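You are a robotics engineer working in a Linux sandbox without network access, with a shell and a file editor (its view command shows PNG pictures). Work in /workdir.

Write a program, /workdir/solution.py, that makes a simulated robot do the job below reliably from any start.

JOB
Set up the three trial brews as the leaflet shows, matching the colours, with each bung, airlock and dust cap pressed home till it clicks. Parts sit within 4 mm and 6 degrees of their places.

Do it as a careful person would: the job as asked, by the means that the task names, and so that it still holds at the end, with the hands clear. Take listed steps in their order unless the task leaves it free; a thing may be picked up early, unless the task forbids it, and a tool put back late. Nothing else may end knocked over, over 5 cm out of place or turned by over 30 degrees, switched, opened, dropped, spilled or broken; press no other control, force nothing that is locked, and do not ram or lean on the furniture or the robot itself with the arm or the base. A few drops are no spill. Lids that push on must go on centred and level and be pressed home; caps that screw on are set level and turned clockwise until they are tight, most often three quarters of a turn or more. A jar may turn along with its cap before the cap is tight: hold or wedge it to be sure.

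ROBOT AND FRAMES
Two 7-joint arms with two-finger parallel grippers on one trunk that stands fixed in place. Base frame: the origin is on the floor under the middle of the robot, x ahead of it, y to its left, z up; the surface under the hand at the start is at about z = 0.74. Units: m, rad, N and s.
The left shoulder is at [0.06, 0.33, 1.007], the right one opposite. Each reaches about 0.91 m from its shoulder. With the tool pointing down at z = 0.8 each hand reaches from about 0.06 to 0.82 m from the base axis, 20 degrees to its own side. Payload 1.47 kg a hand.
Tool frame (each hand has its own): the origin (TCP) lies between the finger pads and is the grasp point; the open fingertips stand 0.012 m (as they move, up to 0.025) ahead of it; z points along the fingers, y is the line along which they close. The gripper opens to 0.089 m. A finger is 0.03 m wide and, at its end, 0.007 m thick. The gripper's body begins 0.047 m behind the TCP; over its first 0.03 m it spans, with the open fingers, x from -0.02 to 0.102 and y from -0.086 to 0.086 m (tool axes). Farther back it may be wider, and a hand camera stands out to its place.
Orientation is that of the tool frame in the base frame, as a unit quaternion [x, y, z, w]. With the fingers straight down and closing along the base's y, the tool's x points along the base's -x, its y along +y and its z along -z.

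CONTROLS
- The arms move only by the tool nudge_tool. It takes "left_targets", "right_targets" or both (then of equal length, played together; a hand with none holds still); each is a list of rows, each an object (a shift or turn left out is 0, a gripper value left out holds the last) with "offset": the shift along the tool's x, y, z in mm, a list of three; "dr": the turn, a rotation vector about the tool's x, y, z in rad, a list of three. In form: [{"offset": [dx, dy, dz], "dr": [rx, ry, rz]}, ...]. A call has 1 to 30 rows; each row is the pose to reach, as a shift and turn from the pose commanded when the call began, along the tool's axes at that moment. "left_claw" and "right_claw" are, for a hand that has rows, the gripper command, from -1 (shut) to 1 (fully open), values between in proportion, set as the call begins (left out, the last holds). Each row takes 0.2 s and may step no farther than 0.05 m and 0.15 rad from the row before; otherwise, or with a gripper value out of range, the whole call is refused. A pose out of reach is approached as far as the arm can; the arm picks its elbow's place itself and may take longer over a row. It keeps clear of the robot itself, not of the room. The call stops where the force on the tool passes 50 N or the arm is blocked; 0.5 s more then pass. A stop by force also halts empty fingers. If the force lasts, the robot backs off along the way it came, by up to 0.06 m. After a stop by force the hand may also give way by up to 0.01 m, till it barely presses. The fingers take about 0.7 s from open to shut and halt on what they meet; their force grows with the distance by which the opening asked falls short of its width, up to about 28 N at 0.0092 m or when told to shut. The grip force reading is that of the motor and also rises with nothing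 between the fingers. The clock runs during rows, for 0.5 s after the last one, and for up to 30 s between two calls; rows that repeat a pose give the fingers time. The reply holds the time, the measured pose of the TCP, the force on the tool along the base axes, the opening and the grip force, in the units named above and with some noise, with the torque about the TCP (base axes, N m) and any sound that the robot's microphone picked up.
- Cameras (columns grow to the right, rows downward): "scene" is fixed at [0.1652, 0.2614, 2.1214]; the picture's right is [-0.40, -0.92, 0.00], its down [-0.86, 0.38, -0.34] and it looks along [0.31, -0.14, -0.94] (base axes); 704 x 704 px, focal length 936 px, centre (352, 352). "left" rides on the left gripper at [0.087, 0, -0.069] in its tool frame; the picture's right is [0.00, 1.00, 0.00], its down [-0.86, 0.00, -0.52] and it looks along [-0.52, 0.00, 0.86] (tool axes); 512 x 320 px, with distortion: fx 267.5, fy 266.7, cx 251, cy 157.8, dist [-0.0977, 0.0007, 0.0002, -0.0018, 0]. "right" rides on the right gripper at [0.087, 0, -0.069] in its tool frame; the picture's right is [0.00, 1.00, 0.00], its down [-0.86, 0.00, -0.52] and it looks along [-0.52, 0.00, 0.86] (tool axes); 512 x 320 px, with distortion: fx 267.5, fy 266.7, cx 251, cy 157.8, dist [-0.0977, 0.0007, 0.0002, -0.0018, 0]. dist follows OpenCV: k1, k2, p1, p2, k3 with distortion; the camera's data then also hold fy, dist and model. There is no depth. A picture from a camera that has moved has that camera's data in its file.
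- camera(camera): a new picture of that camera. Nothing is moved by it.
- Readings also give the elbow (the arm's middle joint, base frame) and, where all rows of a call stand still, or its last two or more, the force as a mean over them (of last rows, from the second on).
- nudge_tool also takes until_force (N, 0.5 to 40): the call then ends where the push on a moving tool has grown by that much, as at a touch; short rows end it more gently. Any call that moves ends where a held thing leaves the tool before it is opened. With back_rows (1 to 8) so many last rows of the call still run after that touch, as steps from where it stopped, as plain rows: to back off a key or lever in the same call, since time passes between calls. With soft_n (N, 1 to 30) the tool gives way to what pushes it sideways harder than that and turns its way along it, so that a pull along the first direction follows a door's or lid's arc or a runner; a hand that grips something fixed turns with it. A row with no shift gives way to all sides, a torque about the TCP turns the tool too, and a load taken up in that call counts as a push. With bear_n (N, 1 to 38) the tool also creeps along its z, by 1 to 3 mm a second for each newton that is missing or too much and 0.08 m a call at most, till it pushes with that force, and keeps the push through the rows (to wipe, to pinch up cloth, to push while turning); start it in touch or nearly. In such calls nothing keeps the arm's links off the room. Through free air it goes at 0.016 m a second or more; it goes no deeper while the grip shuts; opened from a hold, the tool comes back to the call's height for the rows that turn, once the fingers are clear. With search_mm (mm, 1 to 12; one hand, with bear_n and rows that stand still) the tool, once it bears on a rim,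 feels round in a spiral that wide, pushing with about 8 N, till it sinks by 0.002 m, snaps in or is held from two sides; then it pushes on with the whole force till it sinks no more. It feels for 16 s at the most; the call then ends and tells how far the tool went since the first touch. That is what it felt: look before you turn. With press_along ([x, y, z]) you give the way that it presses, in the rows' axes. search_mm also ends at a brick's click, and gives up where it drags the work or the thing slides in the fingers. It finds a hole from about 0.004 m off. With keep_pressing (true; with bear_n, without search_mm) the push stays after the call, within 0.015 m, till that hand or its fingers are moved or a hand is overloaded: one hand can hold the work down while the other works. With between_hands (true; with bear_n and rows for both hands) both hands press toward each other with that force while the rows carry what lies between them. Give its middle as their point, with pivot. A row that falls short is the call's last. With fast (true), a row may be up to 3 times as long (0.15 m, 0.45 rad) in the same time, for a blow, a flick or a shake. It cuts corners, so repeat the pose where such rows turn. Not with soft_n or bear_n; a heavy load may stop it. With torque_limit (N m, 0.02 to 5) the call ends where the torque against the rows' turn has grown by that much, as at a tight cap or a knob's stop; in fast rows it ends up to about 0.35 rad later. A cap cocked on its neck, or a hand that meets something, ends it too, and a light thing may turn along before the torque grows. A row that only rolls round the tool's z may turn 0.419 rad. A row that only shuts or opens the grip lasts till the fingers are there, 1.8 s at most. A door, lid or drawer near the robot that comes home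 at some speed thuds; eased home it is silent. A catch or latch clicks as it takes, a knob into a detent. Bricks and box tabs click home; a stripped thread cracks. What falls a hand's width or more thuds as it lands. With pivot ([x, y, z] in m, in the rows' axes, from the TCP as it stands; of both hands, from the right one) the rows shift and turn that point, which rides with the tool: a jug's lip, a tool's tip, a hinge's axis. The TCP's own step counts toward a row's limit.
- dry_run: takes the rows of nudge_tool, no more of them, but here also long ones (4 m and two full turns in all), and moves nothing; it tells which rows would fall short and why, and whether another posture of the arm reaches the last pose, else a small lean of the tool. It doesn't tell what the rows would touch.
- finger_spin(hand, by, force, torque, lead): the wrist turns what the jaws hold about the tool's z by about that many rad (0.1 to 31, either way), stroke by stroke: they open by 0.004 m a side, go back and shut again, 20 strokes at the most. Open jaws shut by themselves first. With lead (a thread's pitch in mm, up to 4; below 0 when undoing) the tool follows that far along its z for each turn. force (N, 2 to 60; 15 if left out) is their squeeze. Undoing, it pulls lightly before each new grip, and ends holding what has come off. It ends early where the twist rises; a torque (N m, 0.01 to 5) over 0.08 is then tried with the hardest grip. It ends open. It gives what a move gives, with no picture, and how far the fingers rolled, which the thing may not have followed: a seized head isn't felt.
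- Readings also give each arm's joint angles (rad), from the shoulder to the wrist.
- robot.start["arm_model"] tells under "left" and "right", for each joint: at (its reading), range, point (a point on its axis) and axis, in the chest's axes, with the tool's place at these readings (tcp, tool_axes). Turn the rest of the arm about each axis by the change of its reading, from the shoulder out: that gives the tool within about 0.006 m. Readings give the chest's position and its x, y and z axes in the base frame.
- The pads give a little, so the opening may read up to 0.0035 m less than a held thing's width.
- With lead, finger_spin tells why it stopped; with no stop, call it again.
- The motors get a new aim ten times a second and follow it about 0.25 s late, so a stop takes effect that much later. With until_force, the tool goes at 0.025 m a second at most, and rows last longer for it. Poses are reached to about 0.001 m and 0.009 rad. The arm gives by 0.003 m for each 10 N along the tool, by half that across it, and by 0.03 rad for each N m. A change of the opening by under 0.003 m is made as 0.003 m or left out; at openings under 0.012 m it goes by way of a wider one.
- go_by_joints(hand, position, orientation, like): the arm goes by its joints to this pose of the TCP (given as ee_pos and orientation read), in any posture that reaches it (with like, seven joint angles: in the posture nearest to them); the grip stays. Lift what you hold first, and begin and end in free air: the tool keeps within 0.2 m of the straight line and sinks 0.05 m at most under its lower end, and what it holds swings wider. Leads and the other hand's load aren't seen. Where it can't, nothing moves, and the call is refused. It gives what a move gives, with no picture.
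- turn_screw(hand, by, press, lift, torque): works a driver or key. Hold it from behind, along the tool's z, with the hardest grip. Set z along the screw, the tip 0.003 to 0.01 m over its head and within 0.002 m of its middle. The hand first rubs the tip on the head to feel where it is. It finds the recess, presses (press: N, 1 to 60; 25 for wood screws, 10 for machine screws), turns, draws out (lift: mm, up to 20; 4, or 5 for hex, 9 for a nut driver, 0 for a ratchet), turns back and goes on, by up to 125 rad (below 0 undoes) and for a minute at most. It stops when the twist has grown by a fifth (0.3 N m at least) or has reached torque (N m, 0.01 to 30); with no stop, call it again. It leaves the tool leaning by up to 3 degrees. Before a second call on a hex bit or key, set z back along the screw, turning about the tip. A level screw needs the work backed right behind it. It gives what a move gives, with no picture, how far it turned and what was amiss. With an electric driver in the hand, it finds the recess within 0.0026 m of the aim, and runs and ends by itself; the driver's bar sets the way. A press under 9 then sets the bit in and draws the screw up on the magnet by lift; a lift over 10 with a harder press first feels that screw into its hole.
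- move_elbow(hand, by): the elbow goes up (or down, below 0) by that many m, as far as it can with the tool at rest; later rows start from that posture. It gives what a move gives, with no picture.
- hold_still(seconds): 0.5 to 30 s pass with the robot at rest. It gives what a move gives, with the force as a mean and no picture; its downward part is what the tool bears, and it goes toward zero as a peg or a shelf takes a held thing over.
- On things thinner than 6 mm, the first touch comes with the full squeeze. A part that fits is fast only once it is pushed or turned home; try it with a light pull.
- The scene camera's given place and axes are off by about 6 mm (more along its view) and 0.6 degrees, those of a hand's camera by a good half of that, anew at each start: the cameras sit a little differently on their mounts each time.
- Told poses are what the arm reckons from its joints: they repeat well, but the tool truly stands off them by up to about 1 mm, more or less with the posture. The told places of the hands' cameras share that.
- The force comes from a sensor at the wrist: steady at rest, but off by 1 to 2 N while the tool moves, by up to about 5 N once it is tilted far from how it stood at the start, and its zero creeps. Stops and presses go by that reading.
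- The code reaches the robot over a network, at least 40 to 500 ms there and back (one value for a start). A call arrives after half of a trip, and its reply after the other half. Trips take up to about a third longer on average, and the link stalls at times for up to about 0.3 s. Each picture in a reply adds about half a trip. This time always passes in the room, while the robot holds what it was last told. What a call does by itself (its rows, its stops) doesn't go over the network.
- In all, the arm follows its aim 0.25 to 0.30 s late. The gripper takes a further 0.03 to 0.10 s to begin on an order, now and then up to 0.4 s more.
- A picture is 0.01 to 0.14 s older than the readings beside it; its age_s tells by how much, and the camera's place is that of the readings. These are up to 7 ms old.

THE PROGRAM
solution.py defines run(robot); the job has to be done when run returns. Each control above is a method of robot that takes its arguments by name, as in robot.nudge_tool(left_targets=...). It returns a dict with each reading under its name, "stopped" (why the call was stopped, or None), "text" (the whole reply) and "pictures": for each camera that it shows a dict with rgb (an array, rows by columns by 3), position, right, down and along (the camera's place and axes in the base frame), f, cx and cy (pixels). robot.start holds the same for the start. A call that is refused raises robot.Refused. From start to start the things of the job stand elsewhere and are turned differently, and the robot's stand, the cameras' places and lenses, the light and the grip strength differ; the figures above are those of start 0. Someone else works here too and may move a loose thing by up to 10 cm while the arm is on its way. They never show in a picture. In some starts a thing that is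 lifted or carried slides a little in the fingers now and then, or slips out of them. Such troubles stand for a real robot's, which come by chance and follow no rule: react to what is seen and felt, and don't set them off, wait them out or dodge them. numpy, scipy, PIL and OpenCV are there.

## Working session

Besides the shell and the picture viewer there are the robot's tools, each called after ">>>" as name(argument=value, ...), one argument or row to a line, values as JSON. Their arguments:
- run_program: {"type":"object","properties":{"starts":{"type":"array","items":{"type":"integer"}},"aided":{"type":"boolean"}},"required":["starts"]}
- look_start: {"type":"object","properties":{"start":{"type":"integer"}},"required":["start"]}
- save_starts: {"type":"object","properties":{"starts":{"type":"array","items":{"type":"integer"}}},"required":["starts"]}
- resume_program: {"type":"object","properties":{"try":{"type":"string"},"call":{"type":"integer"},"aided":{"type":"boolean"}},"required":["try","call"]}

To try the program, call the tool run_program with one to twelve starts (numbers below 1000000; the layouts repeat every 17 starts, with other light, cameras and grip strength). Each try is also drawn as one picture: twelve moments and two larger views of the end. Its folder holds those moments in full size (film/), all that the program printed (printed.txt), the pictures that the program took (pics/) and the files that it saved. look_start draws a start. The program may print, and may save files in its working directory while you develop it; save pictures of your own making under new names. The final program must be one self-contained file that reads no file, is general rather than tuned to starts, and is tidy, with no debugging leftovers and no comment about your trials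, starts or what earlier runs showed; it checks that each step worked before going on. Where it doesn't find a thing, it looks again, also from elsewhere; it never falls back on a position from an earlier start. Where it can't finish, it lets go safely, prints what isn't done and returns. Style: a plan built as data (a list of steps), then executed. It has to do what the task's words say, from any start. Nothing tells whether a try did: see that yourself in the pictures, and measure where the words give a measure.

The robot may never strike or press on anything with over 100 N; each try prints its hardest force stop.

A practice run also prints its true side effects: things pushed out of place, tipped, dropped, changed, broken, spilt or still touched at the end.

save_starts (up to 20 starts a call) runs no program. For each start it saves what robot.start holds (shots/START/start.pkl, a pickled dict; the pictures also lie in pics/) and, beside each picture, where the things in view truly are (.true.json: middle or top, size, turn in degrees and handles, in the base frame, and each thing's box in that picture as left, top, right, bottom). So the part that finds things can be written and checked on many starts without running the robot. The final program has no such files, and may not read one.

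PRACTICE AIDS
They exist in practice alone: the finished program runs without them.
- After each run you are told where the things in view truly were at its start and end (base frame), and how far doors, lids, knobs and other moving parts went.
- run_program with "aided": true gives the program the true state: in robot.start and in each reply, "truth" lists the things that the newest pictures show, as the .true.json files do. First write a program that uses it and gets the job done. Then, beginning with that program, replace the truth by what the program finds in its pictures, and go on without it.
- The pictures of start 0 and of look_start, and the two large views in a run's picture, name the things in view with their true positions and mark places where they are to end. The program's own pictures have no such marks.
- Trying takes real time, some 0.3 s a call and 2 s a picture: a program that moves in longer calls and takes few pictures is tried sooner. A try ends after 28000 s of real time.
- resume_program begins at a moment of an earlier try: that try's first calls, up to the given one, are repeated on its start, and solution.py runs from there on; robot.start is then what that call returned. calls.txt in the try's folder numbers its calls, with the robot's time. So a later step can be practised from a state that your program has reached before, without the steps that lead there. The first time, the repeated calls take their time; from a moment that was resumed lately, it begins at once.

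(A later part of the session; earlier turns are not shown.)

>>> run_program(
  starts=[10,5,4,0,1,2],
  aided=true,
)

```text
start 10: the program ran to its end; ended at 840 s after 572 calls; force stops 0; side effects: none; picture: runs/016_start10/film.png
truly, at the start (base frame, m): bottle holder middle [0.554, -0.097, 0.76], turned -43.0 degrees; trial bottle middle [0.704, 0.166, 0.817], turned 92.0 degrees; trial bottle middle [0.553, 0.119, 0.817], turned 160.0 degrees; trial bottle middle [0.58, 0.22, 0.817], turned 76.0 degrees; bored bung middle [0.543, -0.511, 0.764], turned 27.0 degrees; airlock middle [0.455, -0.41, 0.755], turned -38.0 degrees; dust cap middle [0.639, -0.356, 0.756], turned 96.0 degrees; bored bung middle [0.571, -0.367, 0.764], turned 3.0 degrees; airlock middle [0.703, -0.41, 0.788], turned -90.0 degrees; dust cap middle [0.653, -0.487, 0.756], turned 171.0 degrees; bored bung middle [0.562, -0.438, 0.764], turned 6.0 degrees; airlock middle [0.773, -0.48, 0.755], turned 0.0 degrees; dust cap middle [0.636, -0.294, 0.754], turned -144.0 degrees; airlock board middle [0.628, -0.41, 0.756], turned -90.0 degrees; bottle board middle [0.633, 0.207, 0.745], turned -83.0 degrees
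truly, at the end (base frame, m): bottle holder middle [0.554, -0.097, 0.76], turned -43.0 degrees; trial bottle middle [0.488, -0.035, 0.821], turned 77.0 degrees; trial bottle middle [0.555, -0.097, 0.821], turned 116.0 degrees; trial bottle middle [0.62, -0.16, 0.821], turned 59.0 degrees; bored bung middle [0.488, -0.035, 0.889], turned 96.0 degrees; airlock middle [0.488, -0.035, 0.919], turned 88.0 degrees; dust cap middle [0.488, -0.035, 0.954], turned 135.0 degrees; bored bung middle [0.555, -0.097, 0.889], turned 21.0 degrees; airlock middle [0.555, -0.097, 0.919], turned -58.0 degrees; dust cap middle [0.555, -0.097, 0.954], turned -165.0 degrees; bored bung middle [0.62, -0.16, 0.889], turned 48.0 degrees; airlock middle [0.62, -0.16, 0.919], turned 67.0 degrees; dust cap middle [0.62, -0.16, 0.954], turned -136.0 degrees
the fingers missed the red airlock

start 5: the program ran to its end; ended at 760 s after 600 calls; force stops 0; side effects: none; picture: runs/016_start5/film.png
truly, at the start (base frame, m): bottle holder middle [0.617, -0.102, 0.76], turned 103.0 degrees; trial bottle middle [0.599, 0.279, 0.817], turned 8.0 degrees; trial bottle middle [0.578, 0.115, 0.817], turned -165.0 degrees; trial bottle middle [0.473, 0.238, 0.817], turned 174.0 degrees; bored bung middle [0.473, -0.487, 0.764], turned -119.0 degrees; airlock middle [0.723, -0.335, 0.755], turned -3.0 degrees; dust cap middle [0.571, -0.395, 0.756], turned -91.0 degrees; bored bung middle [0.468, -0.313, 0.764], turned 36.0 degrees; airlock middle [0.651, -0.397, 0.788], turned -91.0 degrees; dust cap middle [0.538, -0.483, 0.756], turned -134.0 degrees; bored bung middle [0.514, -0.378, 0.764], turned 149.0 degrees; airlock middle [0.646, -0.538, 0.755], turned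 -84.0 degrees; dust cap middle [0.575, -0.291, 0.756], turned 97.0 degrees; bottle board middle [0.545, 0.191, 0.745], turned -97.0 degrees; airlock board middle [0.576, -0.395, 0.756], turned -91.0 degrees
truly, at the end (base frame, m): bottle holder middle [0.618, -0.101, 0.76], turned 103.0 degrees; trial bottle middle [0.638, -0.189, 0.821], turned -9.0 degrees; trial bottle middle [0.619, -0.1, 0.821], turned 166.0 degrees; trial bottle middle [0.599, -0.014, 0.821], turned 145.0 degrees; bored bung middle [0.638, -0.189, 0.889], turned -44.0 degrees; airlock middle [0.638, -0.189, 0.919], turned 82.0 degrees; dust cap middle [0.638, -0.189, 0.954], turned -76.0 degrees; bored bung middle [0.619, -0.1, 0.889], turned 51.0 degrees; airlock middle [0.619, -0.1, 0.919], turned -45.0 degrees; dust cap middle [0.619, -0.1, 0.954], turned -104.0 degrees; bored bung middle [0.599, -0.014, 0.889], turned -180.0 degrees; airlock middle [0.599, -0.014, 0.919], turned 39.0 degrees; dust cap middle [0.599, -0.014, 0.954], turned 143.0 degrees

start 4: the program ran to its end; ended at 691 s after 502 calls; force stops 0; side effects: none; picture: runs/016_start4/film.png
truly, at the start (base frame, m): bottle holder middle [0.521, 0.057, 0.76], turned -7.0 degrees; trial bottle middle [0.593, 0.579, 0.769], turned 1.0 degrees; trial bottle middle [0.554, 0.303, 0.817], turned 102.0 degrees; trial bottle middle [0.616, 0.404, 0.817], turned -19.0 degrees; bored bung middle [0.458, -0.219, 0.764], turned -122.0 degrees; airlock middle [0.679, -0.173, 0.788], turned -118.0 degrees; dust cap middle [0.585, -0.216, 0.756], turned 19.0 degrees; bored bung middle [0.546, -0.103, 0.764], turned -118.0 degrees; airlock middle [0.646, -0.237, 0.788], turned -118.0 degrees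; dust cap middle [0.548, -0.281, 0.756], turned -21.0 degrees; bored bung middle [0.47, -0.144, 0.754], turned -165.0 degrees; airlock middle [0.707, -0.335, 0.755], turned 144.0 degrees; dust cap middle [0.641, -0.103, 0.754], turned -102.0 degrees; airlock board middle [0.579, -0.202, 0.756], turned -118.0 degrees; bottle board middle [0.565, 0.39, 0.745], turned -90.0 degrees; gingham napkin middle [0.576, -0.518, 0.761], its own corners [[0.541, -0.467, 0.74], [0.487, -0.539, 0.74], [0.686, -0.616, 0.74], [0.647, -0.449, 0.74]], 32% lying open
truly, at the end (base frame, m): bottle holder middle [0.521, 0.057, 0.76], turned -7.0 degrees; trial bottle middle [0.431, 0.068, 0.821], turned -6.0 degrees; trial bottle middle [0.522, 0.057, 0.821], turned 56.0 degrees; trial bottle middle [0.611, 0.047, 0.821], turned -46.0 degrees; bored bung middle [0.431, 0.068, 0.889], turned -114.0 degrees; airlock middle [0.431, 0.068, 0.919], turned -84.0 degrees; dust cap middle [0.431, 0.068, 0.954], turned 80.0 degrees; bored bung middle [0.522, 0.057, 0.889], turned -74.0 degrees; airlock middle [0.522, 0.057, 0.919], turned -104.0 degrees; dust cap middle [0.522, 0.057, 0.954], turned 31.0 degrees; bored bung middle [0.611, 0.047, 0.889], turned 79.0 degrees; airlock middle [0.611, 0.047, 0.919], turned 142.0 degrees; dust cap middle [0.611, 0.046, 0.954], turned -107.0 degrees

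start 0: the program ran to its end; ended at 1145 s after 755 calls; force stops 0; side effects: none; picture: runs/016_start0/film.png
truly, at the start (base frame, m): bottle holder middle [0.663, -0.006, 0.76], turned 9.0 degrees; trial bottle middle [0.757, 0.4, 0.817], turned -141.0 degrees; trial bottle middle [0.722, 0.252, 0.817], turned 59.0 degrees; trial bottle middle [0.463, 0.372, 0.769], turned 110.0 degrees; bored bung middle [0.762, -0.127, 0.754], turned -54.0 degrees; airlock middle [0.729, -0.202, 0.788], turned 81.0 degrees; dust cap middle [0.616, -0.339, 0.756], turned 104.0 degrees; bored bung middle [0.587, -0.123, 0.755], turned 179.0 degrees; airlock middle [0.844, -0.195, 0.754], turned -177.0 degrees; dust cap middle [0.673, -0.332, 0.756], turned -90.0 degrees; bored bung middle [0.55, -0.276, 0.755], turned -81.0 degrees; airlock middle [0.695, -0.258, 0.765], turned -138.0 degrees; dust cap middle [0.673, -0.188, 0.756], turned -90.0 degrees; bottle board middle [0.689, 0.339, 0.745], turned -75.0 degrees
truly, at the end (base frame, m): bottle holder middle [0.664, -0.005, 0.76], turned 9.0 degrees; trial bottle middle [0.576, -0.02, 0.821], turned -171.0 degrees; trial bottle middle [0.664, -0.005, 0.821], turned 28.0 degrees; trial bottle middle [0.752, 0.01, 0.821], turned 143.0 degrees; bored bung middle [0.576, -0.02, 0.889], turned -57.0 degrees; airlock middle [0.576, -0.02, 0.919], turned 96.0 degrees; dust cap middle [0.576, -0.02, 0.954], turned 149.0 degrees; bored bung middle [0.664, -0.005, 0.889], turned -73.0 degrees; airlock middle [0.664, -0.005, 0.919], turned 104.0 degrees; dust cap middle [0.665, -0.005, 0.954], turned -74.0 degrees; bored bung middle [0.752, 0.01, 0.889], turned 93.0 degrees; airlock middle [0.752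, 0.01, 0.919], turned -108.0 degrees; dust cap middle [0.752, 0.01, 0.954], turned -60.0 degrees
a move was refused (it found no way there; nothing moved)
the red bottle is no longer where it was
a move was refused (it found no way there; nothing moved)
the fingers missed the yellow dust cap

start 1: the program ran to its end; ended at 943 s after 730 calls; force stops 0; side effects: none; picture: runs/016_start1/film.png
truly, at the start (base frame, m): bottle holder middle [0.67, 0.103, 0.76], turned 178.0 degrees; trial bottle middle [0.698, 0.479, 0.817], turned -75.0 degrees; trial bottle middle [0.606, 0.203, 0.784], turned 55.0 degrees; trial bottle middle [0.598, 0.594, 0.769], turned -6.0 degrees; bored bung middle [0.59, -0.237, 0.764], turned -10.0 degrees; airlock middle [0.584, -0.088, 0.762], turned 131.0 degrees; dust cap middle [0.794, -0.224, 0.753], turned 157.0 degrees; bored bung middle [0.579, -0.153, 0.764], turned -54.0 degrees; airlock middle [0.683, -0.229, 0.764], turned 87.0 degrees; dust cap middle [0.661, -0.264, 0.756], turned 79.0 degrees; bored bung middle [0.713, -0.173, 0.764], turned 112.0 degrees; airlock middle [0.713, -0.325, 0.765], turned 16.0 degrees; dust cap middle [0.65, -0.106, 0.756], turned -93.0 degrees; bottle board middle [0.637, 0.387, 0.745], turned -95.0 degrees
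truly, at the end (base frame, m): bottle holder middle [0.67, 0.103, 0.76], turned 178.0 degrees; trial bottle middle [0.761, 0.101, 0.821], turned -135.0 degrees; trial bottle middle [0.671, 0.103, 0.821], turned 117.0 degrees; trial bottle middle [0.58, 0.107, 0.821], turned 12.0 degrees; bored bung middle [0.761, 0.101, 0.889], turned 18.0 degrees; airlock middle [0.761, 0.101, 0.919], turned -123.0 degrees; dust cap middle [0.762, 0.102, 0.954], turned -169.0 degrees; bored bung middle [0.671, 0.103, 0.889], turned -25.0 degrees; airlock middle [0.671, 0.103, 0.919], turned 58.0 degrees; dust cap middle [0.671, 0.103, 0.954], turned 166.0 degrees; bored bung middle [0.58, 0.107, 0.889], turned 138.0 degrees; airlock middle [0.58, 0.107, 0.919], turned 75.0 degrees; dust cap middle [0.58, 0.107, 0.954], turned 12.0 degrees
there is no way to look at the yellow dot
the blue airlock would not go in

start 2: the program ran to its end; ended at 1090 s after 1030 calls; force stops 0; side effects: none; picture: runs/016_start2/film.png
truly, at the start (base frame, m): bottle holder middle [0.58, 0.042, 0.76], turned -155.0 degrees; trial bottle middle [0.682, 0.326, 0.817], turned -102.0 degrees; trial bottle middle [0.825, 0.211, 0.769], turned 98.0 degrees; trial bottle middle [0.569, 0.485, 0.769], turned -180.0 degrees; bored bung middle [0.666, -0.391, 0.764], turned -92.0 degrees; airlock middle [0.764, -0.09, 0.755], turned 88.0 degrees; dust cap middle [0.673, -0.322, 0.756], turned -92.0 degrees; bored bung middle [0.545, -0.254, 0.754], turned -112.0 degrees; airlock middle [0.699, -0.455, 0.759], turned -152.0 degrees; dust cap middle [0.65, -0.216, 0.756], turned 48.0 degrees; bored bung middle [0.619, -0.302, 0.764], turned -82.0 degrees; airlock middle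 [0.838, -0.285, 0.755], turned -12.0 degrees; dust cap middle [0.714, -0.258, 0.756], turned -2.0 degrees; bottle board middle [0.623, 0.293, 0.745], turned -87.0 degrees; airlock board middle [0.678, -0.322, 0.756], turned -92.0 degrees
truly, at the end (base frame, m): bottle holder middle [0.58, 0.042, 0.76], turned -155.0 degrees; trial bottle middle [0.662, 0.079, 0.821], turned -117.0 degrees; trial bottle middle [0.524, -0.399, 0.769], turned -180.0 degrees; trial bottle middle [0.499, 0.006, 0.821], turned -165.0 degrees; bored bung middle [0.666, -0.391, 0.764], turned -92.0 degrees; airlock middle [0.764, -0.09, 0.755], turned 88.0 degrees; dust cap middle [0.673, -0.322, 0.756], turned -92.0 degrees; bored bung middle [0.545, -0.254, 0.754], turned -112.0 degrees; airlock middle [0.699, -0.455, 0.759], turned -152.0 degrees; dust cap middle [0.65, -0.216, 0.756], turned 48.0 degrees; bored bung middle [0.619, -0.302, 0.764], turned -82.0 degrees; airlock middle [0.838, -0.285, 0.755], turned -12.0 degrees; dust cap middle [0.714, -0.258, 0.756], turned -2.0 degrees
there is no way to look at the yellow dot
there is no way to look at the red bottle
there is no way to look at the yellow bottle
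there is no way to bring the yellow bottle to its place
there is no way to bring the yellow bottle to its place
there is no way to bring the yellow bottle to its place
there is no way to bring the yellow bottle to its place
```

```bash
cd /workdir && wc -l src/*.py && ls runs | tail -20
```

```text
   118 src/a_geom.py
   221 src/b_kinds.py
    86 src/c_kin.py
   201 src/d_view.py
   190 src/e_fit.py
   142 src/f_find.py
   128 src/g_parts.py
   196 src/h_arm.py
   132 src/i_scene.py
   175 src/j_plan.py
   373 src/k_job.py
  1962 total
006_start8
007_start10
008_start10
009_start10
010_start10
011_start10
012_start10
013_start10
014_start10
014_start9
015_start10
015_start4
015_start5
015_start9
016_start0
016_start1
016_start10
016_start2
016_start4
016_start5
```

```bash
cd /workdir && cat src/k_job.py
```

```text
# ----------------------------------------------------------------------------------------------
# The job
# ----------------------------------------------------------------------------------------------
SURVEY = ((0.44, -0.13, -30, 50), (0.43, -0.34, 30, 50), (0.62, -0.24, 0, 40), (0.64, -0.32, 60, 5), (0.70, -0.45, -60, 5))
SURVEY_HEIGHT = 1.16        # of the camera; above: its x and y and the tool's azimuth and lean, for the right hand
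HOPS = np.vstack([np.zeros(3), 0.0018 * heading(circle(6)[[0, 3, 1, 4, 2, 5]]), 0.0036 * heading(circle(10))])
PROBE_FORCE = 6
LAID_FROM = 0.008           # how far the fingertips may stand below a small part that is laid down


@dataclass(eq=False)
class Carry:
    """How to take a part and where to bring it: to its seat, or else to one of some frames on the table."""
    cost: float
    pick: Reach
    rests: np.ndarray = None


class Job:
    def __init__(self, robot):
        readings = dict(robot.start)
        self.arms = [Arm(robot, readings, hand) for hand in HANDS]
        self.scene = Scene(self.arms)
        self.first_views = [arm.view() for arm in self.arms]
        self.random = np.random.default_rng(0)
        self.home = set()           # the kinds and colours of the parts that are home

    # -- Moving about and looking

    def other(self, arm):
        return self.arms[1 - self.arms.index(arm)]

    def things(self, arm, without=None):
        """What an arm has to keep clear of while the other is parked, apart from the floor."""
        other = self.other(arm)
        return self.scene.furniture() + self.scene.parts(without) + [other.body(other.parked)]

    def park(self, arm):
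        other = self.other(arm)
        arm.travel(arm.parked, self.scene.floor + self.scene.furniture() + self.scene.parts() + [other.body(other.posture)])

    def send(self, arm, posture):
        self.park(self.other(arm))
        arm.travel(posture, self.things(arm) + self.scene.floor)

    def nearer(self, point):
        return min(self.arms, key=lambda arm: norm(arm.kinematics.shoulder - point))

    def survey(self):
        """Looks over the whole table with both hands; a second time from other places."""
        views, self.first_views = self.first_views, []
        scatter = 0 if views else np.array([0.05, 0.07, 25, 8])
        for arm, side in zip(self.arms[::-1], (1, -1)):
            arm.jaws(WIDE_OPEN)
            for x, y, azimuth, lean in SURVEY + scatter * self.random.normal(size=np.shape(SURVEY)):
                axes = leaning(side * np.radians(azimuth), np.radians(lean))
                postures, strain = arm.kinematics.solve(pose(axes, (x, side * y, SURVEY_HEIGHT) - axes @ arm.camera.on_tool[:3, 3])[None])
                if np.isfinite(strain[0]) and arm.room(postures, self.things(arm) + self.scene.floor)[1][0] > 0.02:
                    with contextlib.suppress(NoWay):
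                        self.send(arm, postures[0])
                        views.append(arm.look())
        if self.scene.table is None:
            calibrate(views)
        self.scene.take_in(views)

    def inspect(self, arm, part, count, points=None, like=None):
        """Close views of a part, or of some points near it, from several sides."""
        blockers = self.scene.furniture() + self.scene.parts(without=part)
        postures, costs, sights = viewpoints(arm, part.hull() if points is None else points,
                                             self.things(arm) + self.scene.floor, blockers, like)
        views = []
        while len(views) < count and np.isfinite(costs).any():
            best = np.argmin(costs + 0.3 * norm(postures - arm.posture))
            costs[best] = np.inf
            with contextlib.suppress(NoWay):
                self.send(arm, postures[best])
                views.append(self.look_past(arm))
                costs += 3 * ramp(angle_between(sights, sights[best]), 1.1, 0)
        if not views:
            raise Trouble(f"there is no way to look at the {part}")
        return views

    def look_past(self, arm):
        """A view without what the hand holds; from it, the place of that in the fingers is measured."""
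        view = arm.look()
        if not arm.held:
            return view
        arm.held = fit_in_hand(view, arm.held)
        return masked(view, [arm.held.moved(view.tool)])

    def known(self, kind, colour):
        for _ in range(3):
            if (kind, colour) in self.scene.loose and not self.scene.doubted:
                return self.scene.loose[kind, colour]
            self.survey()
        raise Trouble(f"the {colour} {kind.name} was not found")

    # -- Choosing how to carry a part

    def beneath(self, colour):
        return [self.scene.brew(colour)] if self.scene.placed[colour] else []

    def puts(self, arm, options, goals, close, carried=None):
        things = [thing for thing in self.things(arm, without=carried)
                  if not any(isinstance(thing, Part) and overlap(thing, near) for near in close)]
        return reaches(arm, goals, options, things, self.scene.floor, close)

    def choose(self, part, viewer, rests=None):
        """The best way to carry a part to its seat, or to one of some frames; the hand that has seen it is preferred."""
        uses = [FOR_ALL] + [FOR_UPRIGHT] * int(part.lean < 0.2) + [FOR_SHIFTING] * (rests is not None)
        options = [hold for hold in holds(part.kind) if hold.use in uses]
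        goals, close = (self.scene.seat(part.kind, part.colour).frame @ SPINS, self.beneath(part.colour)) if rests is None else (rests, [])
        carries = [Carry(np.inf, None)]
        for arm in self.arms:
            picks = reaches(arm, part.frame @ SPINS, options, self.things(arm, without=part), self.scene.floor, [part])
            picks = {pick.hold: pick for pick in best_of_families(picks)}
            carries += [Carry(picks[put.hold].cost + put.cost - put.hold.cost - (arm is viewer), picks[put.hold], rests)
                        for put in self.puts(arm, list(picks), goals, close, part)]
        return min(carries, key=lambda carry: carry.cost + self.random.normal(0, 0.05))

    def resting_frames(self, kind):
        """Frames of a part at rest on free spots of the table."""
        parts = [Part(kind, "", np.zeros(3), axis) for lean in kind.rests
                 for axis in heading(np.pi + np.radians((0, -30, 30, -60, 60, -90, 90)) if lean else [0]) * np.sin(lean) + UP * np.cos(lean)]
        return np.concatenate([shifted(part.frame, spot + (LAID_FROM * (kind != BOTTLE) - part.lowest) * UP) @ SPINS
                               for spot in self.scene.free_spots(2) for part in parts])

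    def prepare(self, kind, colour, bearable):
        """A part, close views of it by the hand that is to take it, and the way to carry it.

        It goes by way of the table where the cost of the straight way is more than bearable."""
        viewer = views = None
        for _ in range(6):
            part = self.known(kind, colour)
            carry = self.choose(part, viewer) if bearable else Carry(np.inf, None)
            if carry.cost > bearable:
                detour = self.choose(part, viewer, self.resting_frames(kind))
                carry = detour if detour.cost + 2 < carry.cost else carry
            if viewer and (not carry.pick or carry.pick.arm is viewer):
                return part, views, carry
            viewer = carry.pick.arm if carry.pick else self.nearer(part.middle)
            views = self.inspect(viewer, part, 3)
            self.scene.review(views, part)
            now = self.scene.loose.get((kind, colour))
            viewer = viewer if now and norm(now.middle - part.middle) < 0.02 else None
        raise Trouble(f"the {colour} {kind.name} is not seen clearly")

    # -- Taking and setting down

    def take(self, part, views, reach):
        arm = reach.arm
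        arm.jaws(reach.opening)
        self.send(arm, reach.posture)
        last = self.scene.of([arm.look()], part)
        now = fit_edges(self.scene.of(views, part) + last, part, 0.05 * UNTURNED)
        if last and credibility(last, now) < 0.6 * CREDIBLE:
            raise Trouble(f"the {part} is no longer where it was")
        goal = shifted(reach.tool, now.middle - part.middle)
        arm.move(shifted(goal, 0.3 * reach.way))
        arm.line(goal, step=0.01, until_force=8)
        arrived = norm(arm.tool[:3, 3] - goal[:3, 3]) < 0.004
        inside = now.moved(np.linalg.inv(arm.tool))
        if arrived:
            arm.jaws(0)
        if not arrived or not -0.007 < arm.gap - reach.hold.width < 0.004:
            self.let_go(reach)
            raise Trouble(f"the fingers missed the {part}")
        axis = unit(inside.axis * (1, 0, 1)) if abs(inside.axis[1]) < 0.7 else unit(inside.axis * (0, 1, 0))
        arm.held = replace(inside, middle=inside.middle * (1, 0, 1), axis=axis)
        del self.scene.loose[part.kind, part.colour]
        arm.rise(HOVER * UP)

    def let_go(self, reach):
        reach.arm.held = None
        reach.arm.jaws(reach.opening)
        reach.arm.rise(reach.way)

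    def replan(self, arm, goals, close):
        """The best way to set down what an arm holds, as it truly lies in the fingers."""
        hold = Hold(np.linalg.inv(arm.held.frame), arm.gap + (0.005 if arm.held.kind == BUNG else 0.001), FOR_ALL, 0, ())
        found = self.puts(arm, [hold], goals, close) or self.puts(arm, [hold], shifted(goals, 0.004 * UP), close)
        if not found:
            raise Trouble(f"there is no way to set down the {arm.held}")
        return found[0]

    def set_aside(self, arm, goals):
        """Lays what an arm holds on a free spot of the table."""
        reach = self.replan(arm, goals, [])
        self.send(arm, reach.posture)
        arm.line(shifted(reach.tool, -(LAID_FROM + 0.008) * UP), until_force=4)
        part = arm.held.moved(arm.tool)
        self.scene.loose[part.kind, part.colour] = part
        self.let_go(reach)

    def make_room(self, part):
        """Moves the nearest neighbour of a part out of its way."""
        for other in sorted(self.scene.loose.values(), key=lambda other: norm(other.middle - part.middle))[1:4]:
            if norm(other.middle - part.middle) < 0.15:
                other, views, carry = self.prepare(other.kind, other.colour, bearable=0)
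                if carry.pick:
                    self.take(other, views, carry.pick)
                    return self.set_aside(carry.pick.arm, carry.rests)
        raise Trouble(f"there is no way to take the {part}")

    # -- Seating a part

    def place(self, kind, colour):
        """Takes a part to its seat, by way of the table if it can't be gripped as it lies."""
        for detours in range(5):
            part, views, carry = self.prepare(kind, colour, bearable=6 + 3 * detours)
            seat = self.scene.seat(kind, colour)
            if norm((part.foot - seat.foot) * (1, 1, 0.4)) < 0.005 and part.lean < 0.15:
                del self.scene.loose[kind, colour]
                return self.scene.placed[colour].append(kind)
            if not carry.pick:
                self.make_room(part)
                continue
            self.take(part, views, carry.pick)
            if carry.rests is None:
                return self.insert(carry.pick.arm, kind, colour)
            self.set_aside(carry.pick.arm, carry.rests)
        raise Trouble(f"there is no way to bring the {colour} {kind.name} to its place")

    def aim(self, reach, kind, colour):
        """Looks at a seat from near the start of a reach. Gives the part as it is to sit, and the tool's pose for that."""
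        arm, holder = reach.arm, self.scene.holder
        start = shifted(reach.tool, reach.way)
        if kind == BOTTLE:
            dots = np.array([holder.dot(own).top + 0.003 * UP for own in COLOURS + (colour, colour)])
            self.scene.follow(self.inspect(arm, holder.dot(colour), 2, dots, start), colour)
            seat = self.scene.seat(kind, colour)
        else:
            brew = self.scene.brew(colour)
            points = brew.hull()
            brew = self.scene.follow(self.inspect(arm, brew, 2, points[points[:, 2] > 0.81], start), colour)
            seat = Part.standing(kind, colour, brew.top - kind.sinks * brew.axis, brew.axis)
        held = arm.held.moved(reach.tool)
        swing = turn(unit(np.cross(held.axis, seat.axis)) * angle_between(held.axis, seat.axis))
        return seat, pose(swing @ reach.tool[:3, :3], seat.foot + swing @ (reach.tool[:3, 3] - held.foot))

    def insert(self, arm, kind, colour):
        """Sets what an arm holds into its seat, and pushes it home if it clicks there."""
        for attempt in range(4):
            reach = self.replan(arm, self.scene.seat(kind, colour).frame @ SPINS, self.beneath(colour))
            seat, seated = self.aim(reach, kind, colour)
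            if norm(seated[:3, 3] - reach.tool[:3, 3]) > 0.015 or norm(turn_of(seated[:3, :3].T @ reach.tool[:3, :3])) > 0.15:
                continue
            self.send(arm, reach.posture)
            if self.enter(arm, seated, kind, HOPS if attempt else HOPS[:7]):
                if kind == BOTTLE or self.push(arm, seated, 30):
                    self.home.add((kind, colour))
                else:
                    self.look_past(arm)
                if (kind, colour) in self.home or arm.held.moved(arm.tool).foot[2] < seat.foot[2] + kind.sinks - 0.003:
                    self.scene.placed[colour].append(kind)
                    return self.let_go(reach)
            arm.move(shifted(seated, HOVER * UP), within=0.01)
        raise Trouble(f"the {colour} {kind.name} would not go in")

    def probe(self, arm, seated, kind):
        """Lowers a part gently towards its seat. Gives how deep it has gone in."""
        arm.move(shifted(seated, (kind.sinks + 0.005) * UP), within=0.0007)
        arm.line(shifted(seated, -0.006 * UP), step=0.003, until_force=PROBE_FORCE)
        return kind.sinks - (arm.tool[2, 3] - seated[2, 3])

    def enter(self, arm, seated, kind, hops):
        """Tries places close to a seat till a part goes in and doesn't land on the rim. Tells whether it did."""
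        depths, enough = [], 0.0025 if kind == BUNG else 0.5 * kind.sinks
        for hop in hops:
            depths.append(self.probe(arm, shifted(seated, hop), kind))
            if depths[-1] > max(depths[:-1], default=-np.inf) - 0.001 and max(depths[-1], depths[-1] - min(depths)) > enough:
                return depths[-1] < kind.sinks + 0.0045
            arm.line(shifted(arm.tool, (max(depths[-1], 0) + 0.005) * UP))
            if max(depths) - min(depths) > enough:
                return self.probe(arm, shifted(seated, hops[np.argmax(depths)]), kind) > max(depths) - 0.001
        return False

    def push(self, arm, seated, force):
        """Pushes down bit by bit till there is a click, and eases off again. Tells whether there was one."""
        clicks, start, unloaded, sent = arm.clicks, arm.tool, arm.force, np.zeros(3)
        for _ in range(16):
            load, now = arm.force - unloaded, arm.tool[:3, 3]
            if arm.clicks > clicks or load[2] > force or now[2] < seated[2, 3] - 0.007:
                break
            step = (0.6 * (start[:3, 3] - now) + 0.0003 * load) * (1, 1, 0) - 0.004 * UP
            stopped = arm.line(pose(blend(arm.tool, start, 0.6)[:3, :3], now + step))
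            sent = arm.tool[:3, 3] - start[:3, 3] if stopped else sent + step
            if stopped:
                break
        arm.line(shifted(arm.tool, 0.85 * (arm.tool[:3, 3] - start[:3, 3] - sent)))
        return arm.clicks > clicks

    def press(self, kind, colour):
        """Presses a part home from above with the fingertips."""
        brew = self.scene.brew(colour)
        seat = self.scene.seat(kind, colour)
        found = [reach for arm in self.arms for reach in reaches(arm, seat.frame @ SPINS, presses(kind), self.things(arm, without=brew),
                                                                 self.scene.floor, [], openings=((0.0, 0.0),))]
        if not found:
            raise Trouble(f"there is no way to press on the {seat}")
        reach = min(found, key=lambda reach: reach.cost)
        arm, part = reach.arm, self.examine(reach.arm, kind, colour)
        seated = shifted(reach.tool, (part.top - seat.top) * (1, 1, 0))
        arm.jaws(PRESSING_GAP)
        self.send(arm, reach.posture)
        arm.move(shifted(seated, (kind.sinks + 0.008) * UP))
        arm.line(shifted(seated, -0.004 * UP), step=0.004, until_force=PROBE_FORCE)
        clicked = self.push(arm, seated, 38)
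        arm.rise(reach.way)
        if not clicked and self.examine(arm, kind, colour).top[2] > seat.top[2] + 0.0015:
            raise Trouble(f"the {seat} has not clicked")
        self.home.add((kind, colour))

    def examine(self, arm, kind, colour):
        """The uppermost part of a brew as close views show it. If it isn't there, it counts as lost."""
        views = self.inspect(arm, self.scene.brew(colour), 3)
        self.scene.placed[colour].remove(kind)
        try:
            below = self.scene.follow(views, colour)
        finally:
            self.scene.placed[colour].append(kind)
        part = Part.standing(kind, colour, below.top - 0.7 * kind.sinks * below.axis, below.axis)
        near = self.scene.of(views, part)
        part = fit_edges(near, part, np.diag([0.0015, 0.0015, 0.004, 0.08, 0.08, 0.08])[:5])
        if credibility(near, part) < CREDIBLE:
            self.scene.placed[colour].remove(kind)
            self.home.discard((kind, colour))
            raise Trouble(f"the {part} is not on its brew")
        return part

    # -- The steps

    def fit(self, kind, colour):
        if self.scene.doubted:
            self.survey()
        if kind not in self.scene.placed[colour]:
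            self.place(kind, colour)
        if kind == BOTTLE:
            self.home.add((kind, colour))
        if (kind, colour) not in self.home:
            self.press(kind, colour)

    def recover(self):
        """Backs off from whatever is close, and lays down what is held."""
        for arm in self.arms:
            with contextlib.suppress(Trouble):
                if arm.room(arm.posture, self.scene.floor + self.scene.furniture() + self.scene.parts())[1][0] < 0.015:
                    arm.rise(0.05 * UP)
            for _ in range(3):
                with contextlib.suppress(Trouble):
                    if arm.held:
                        self.set_aside(arm, self.resting_frames(arm.held.kind))


def run(robot):
    job = Job(robot)
    job.survey()
    for kind in KINDS:
        waiting = sorted(COLOURS, key=lambda colour: -getattr(job.scene.loose.get((kind, colour)), "lean", 0))
        for _ in range(9):
            if not waiting:
                break
            colour = waiting.pop(0)
            try:
                job.fit(kind, colour)
            except Trouble as trouble:
                print(trouble)
                waiting.append(colour)
                job.recover()
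        if waiting:
            break
    for arm in job.arms:
        job.park(arm)
```

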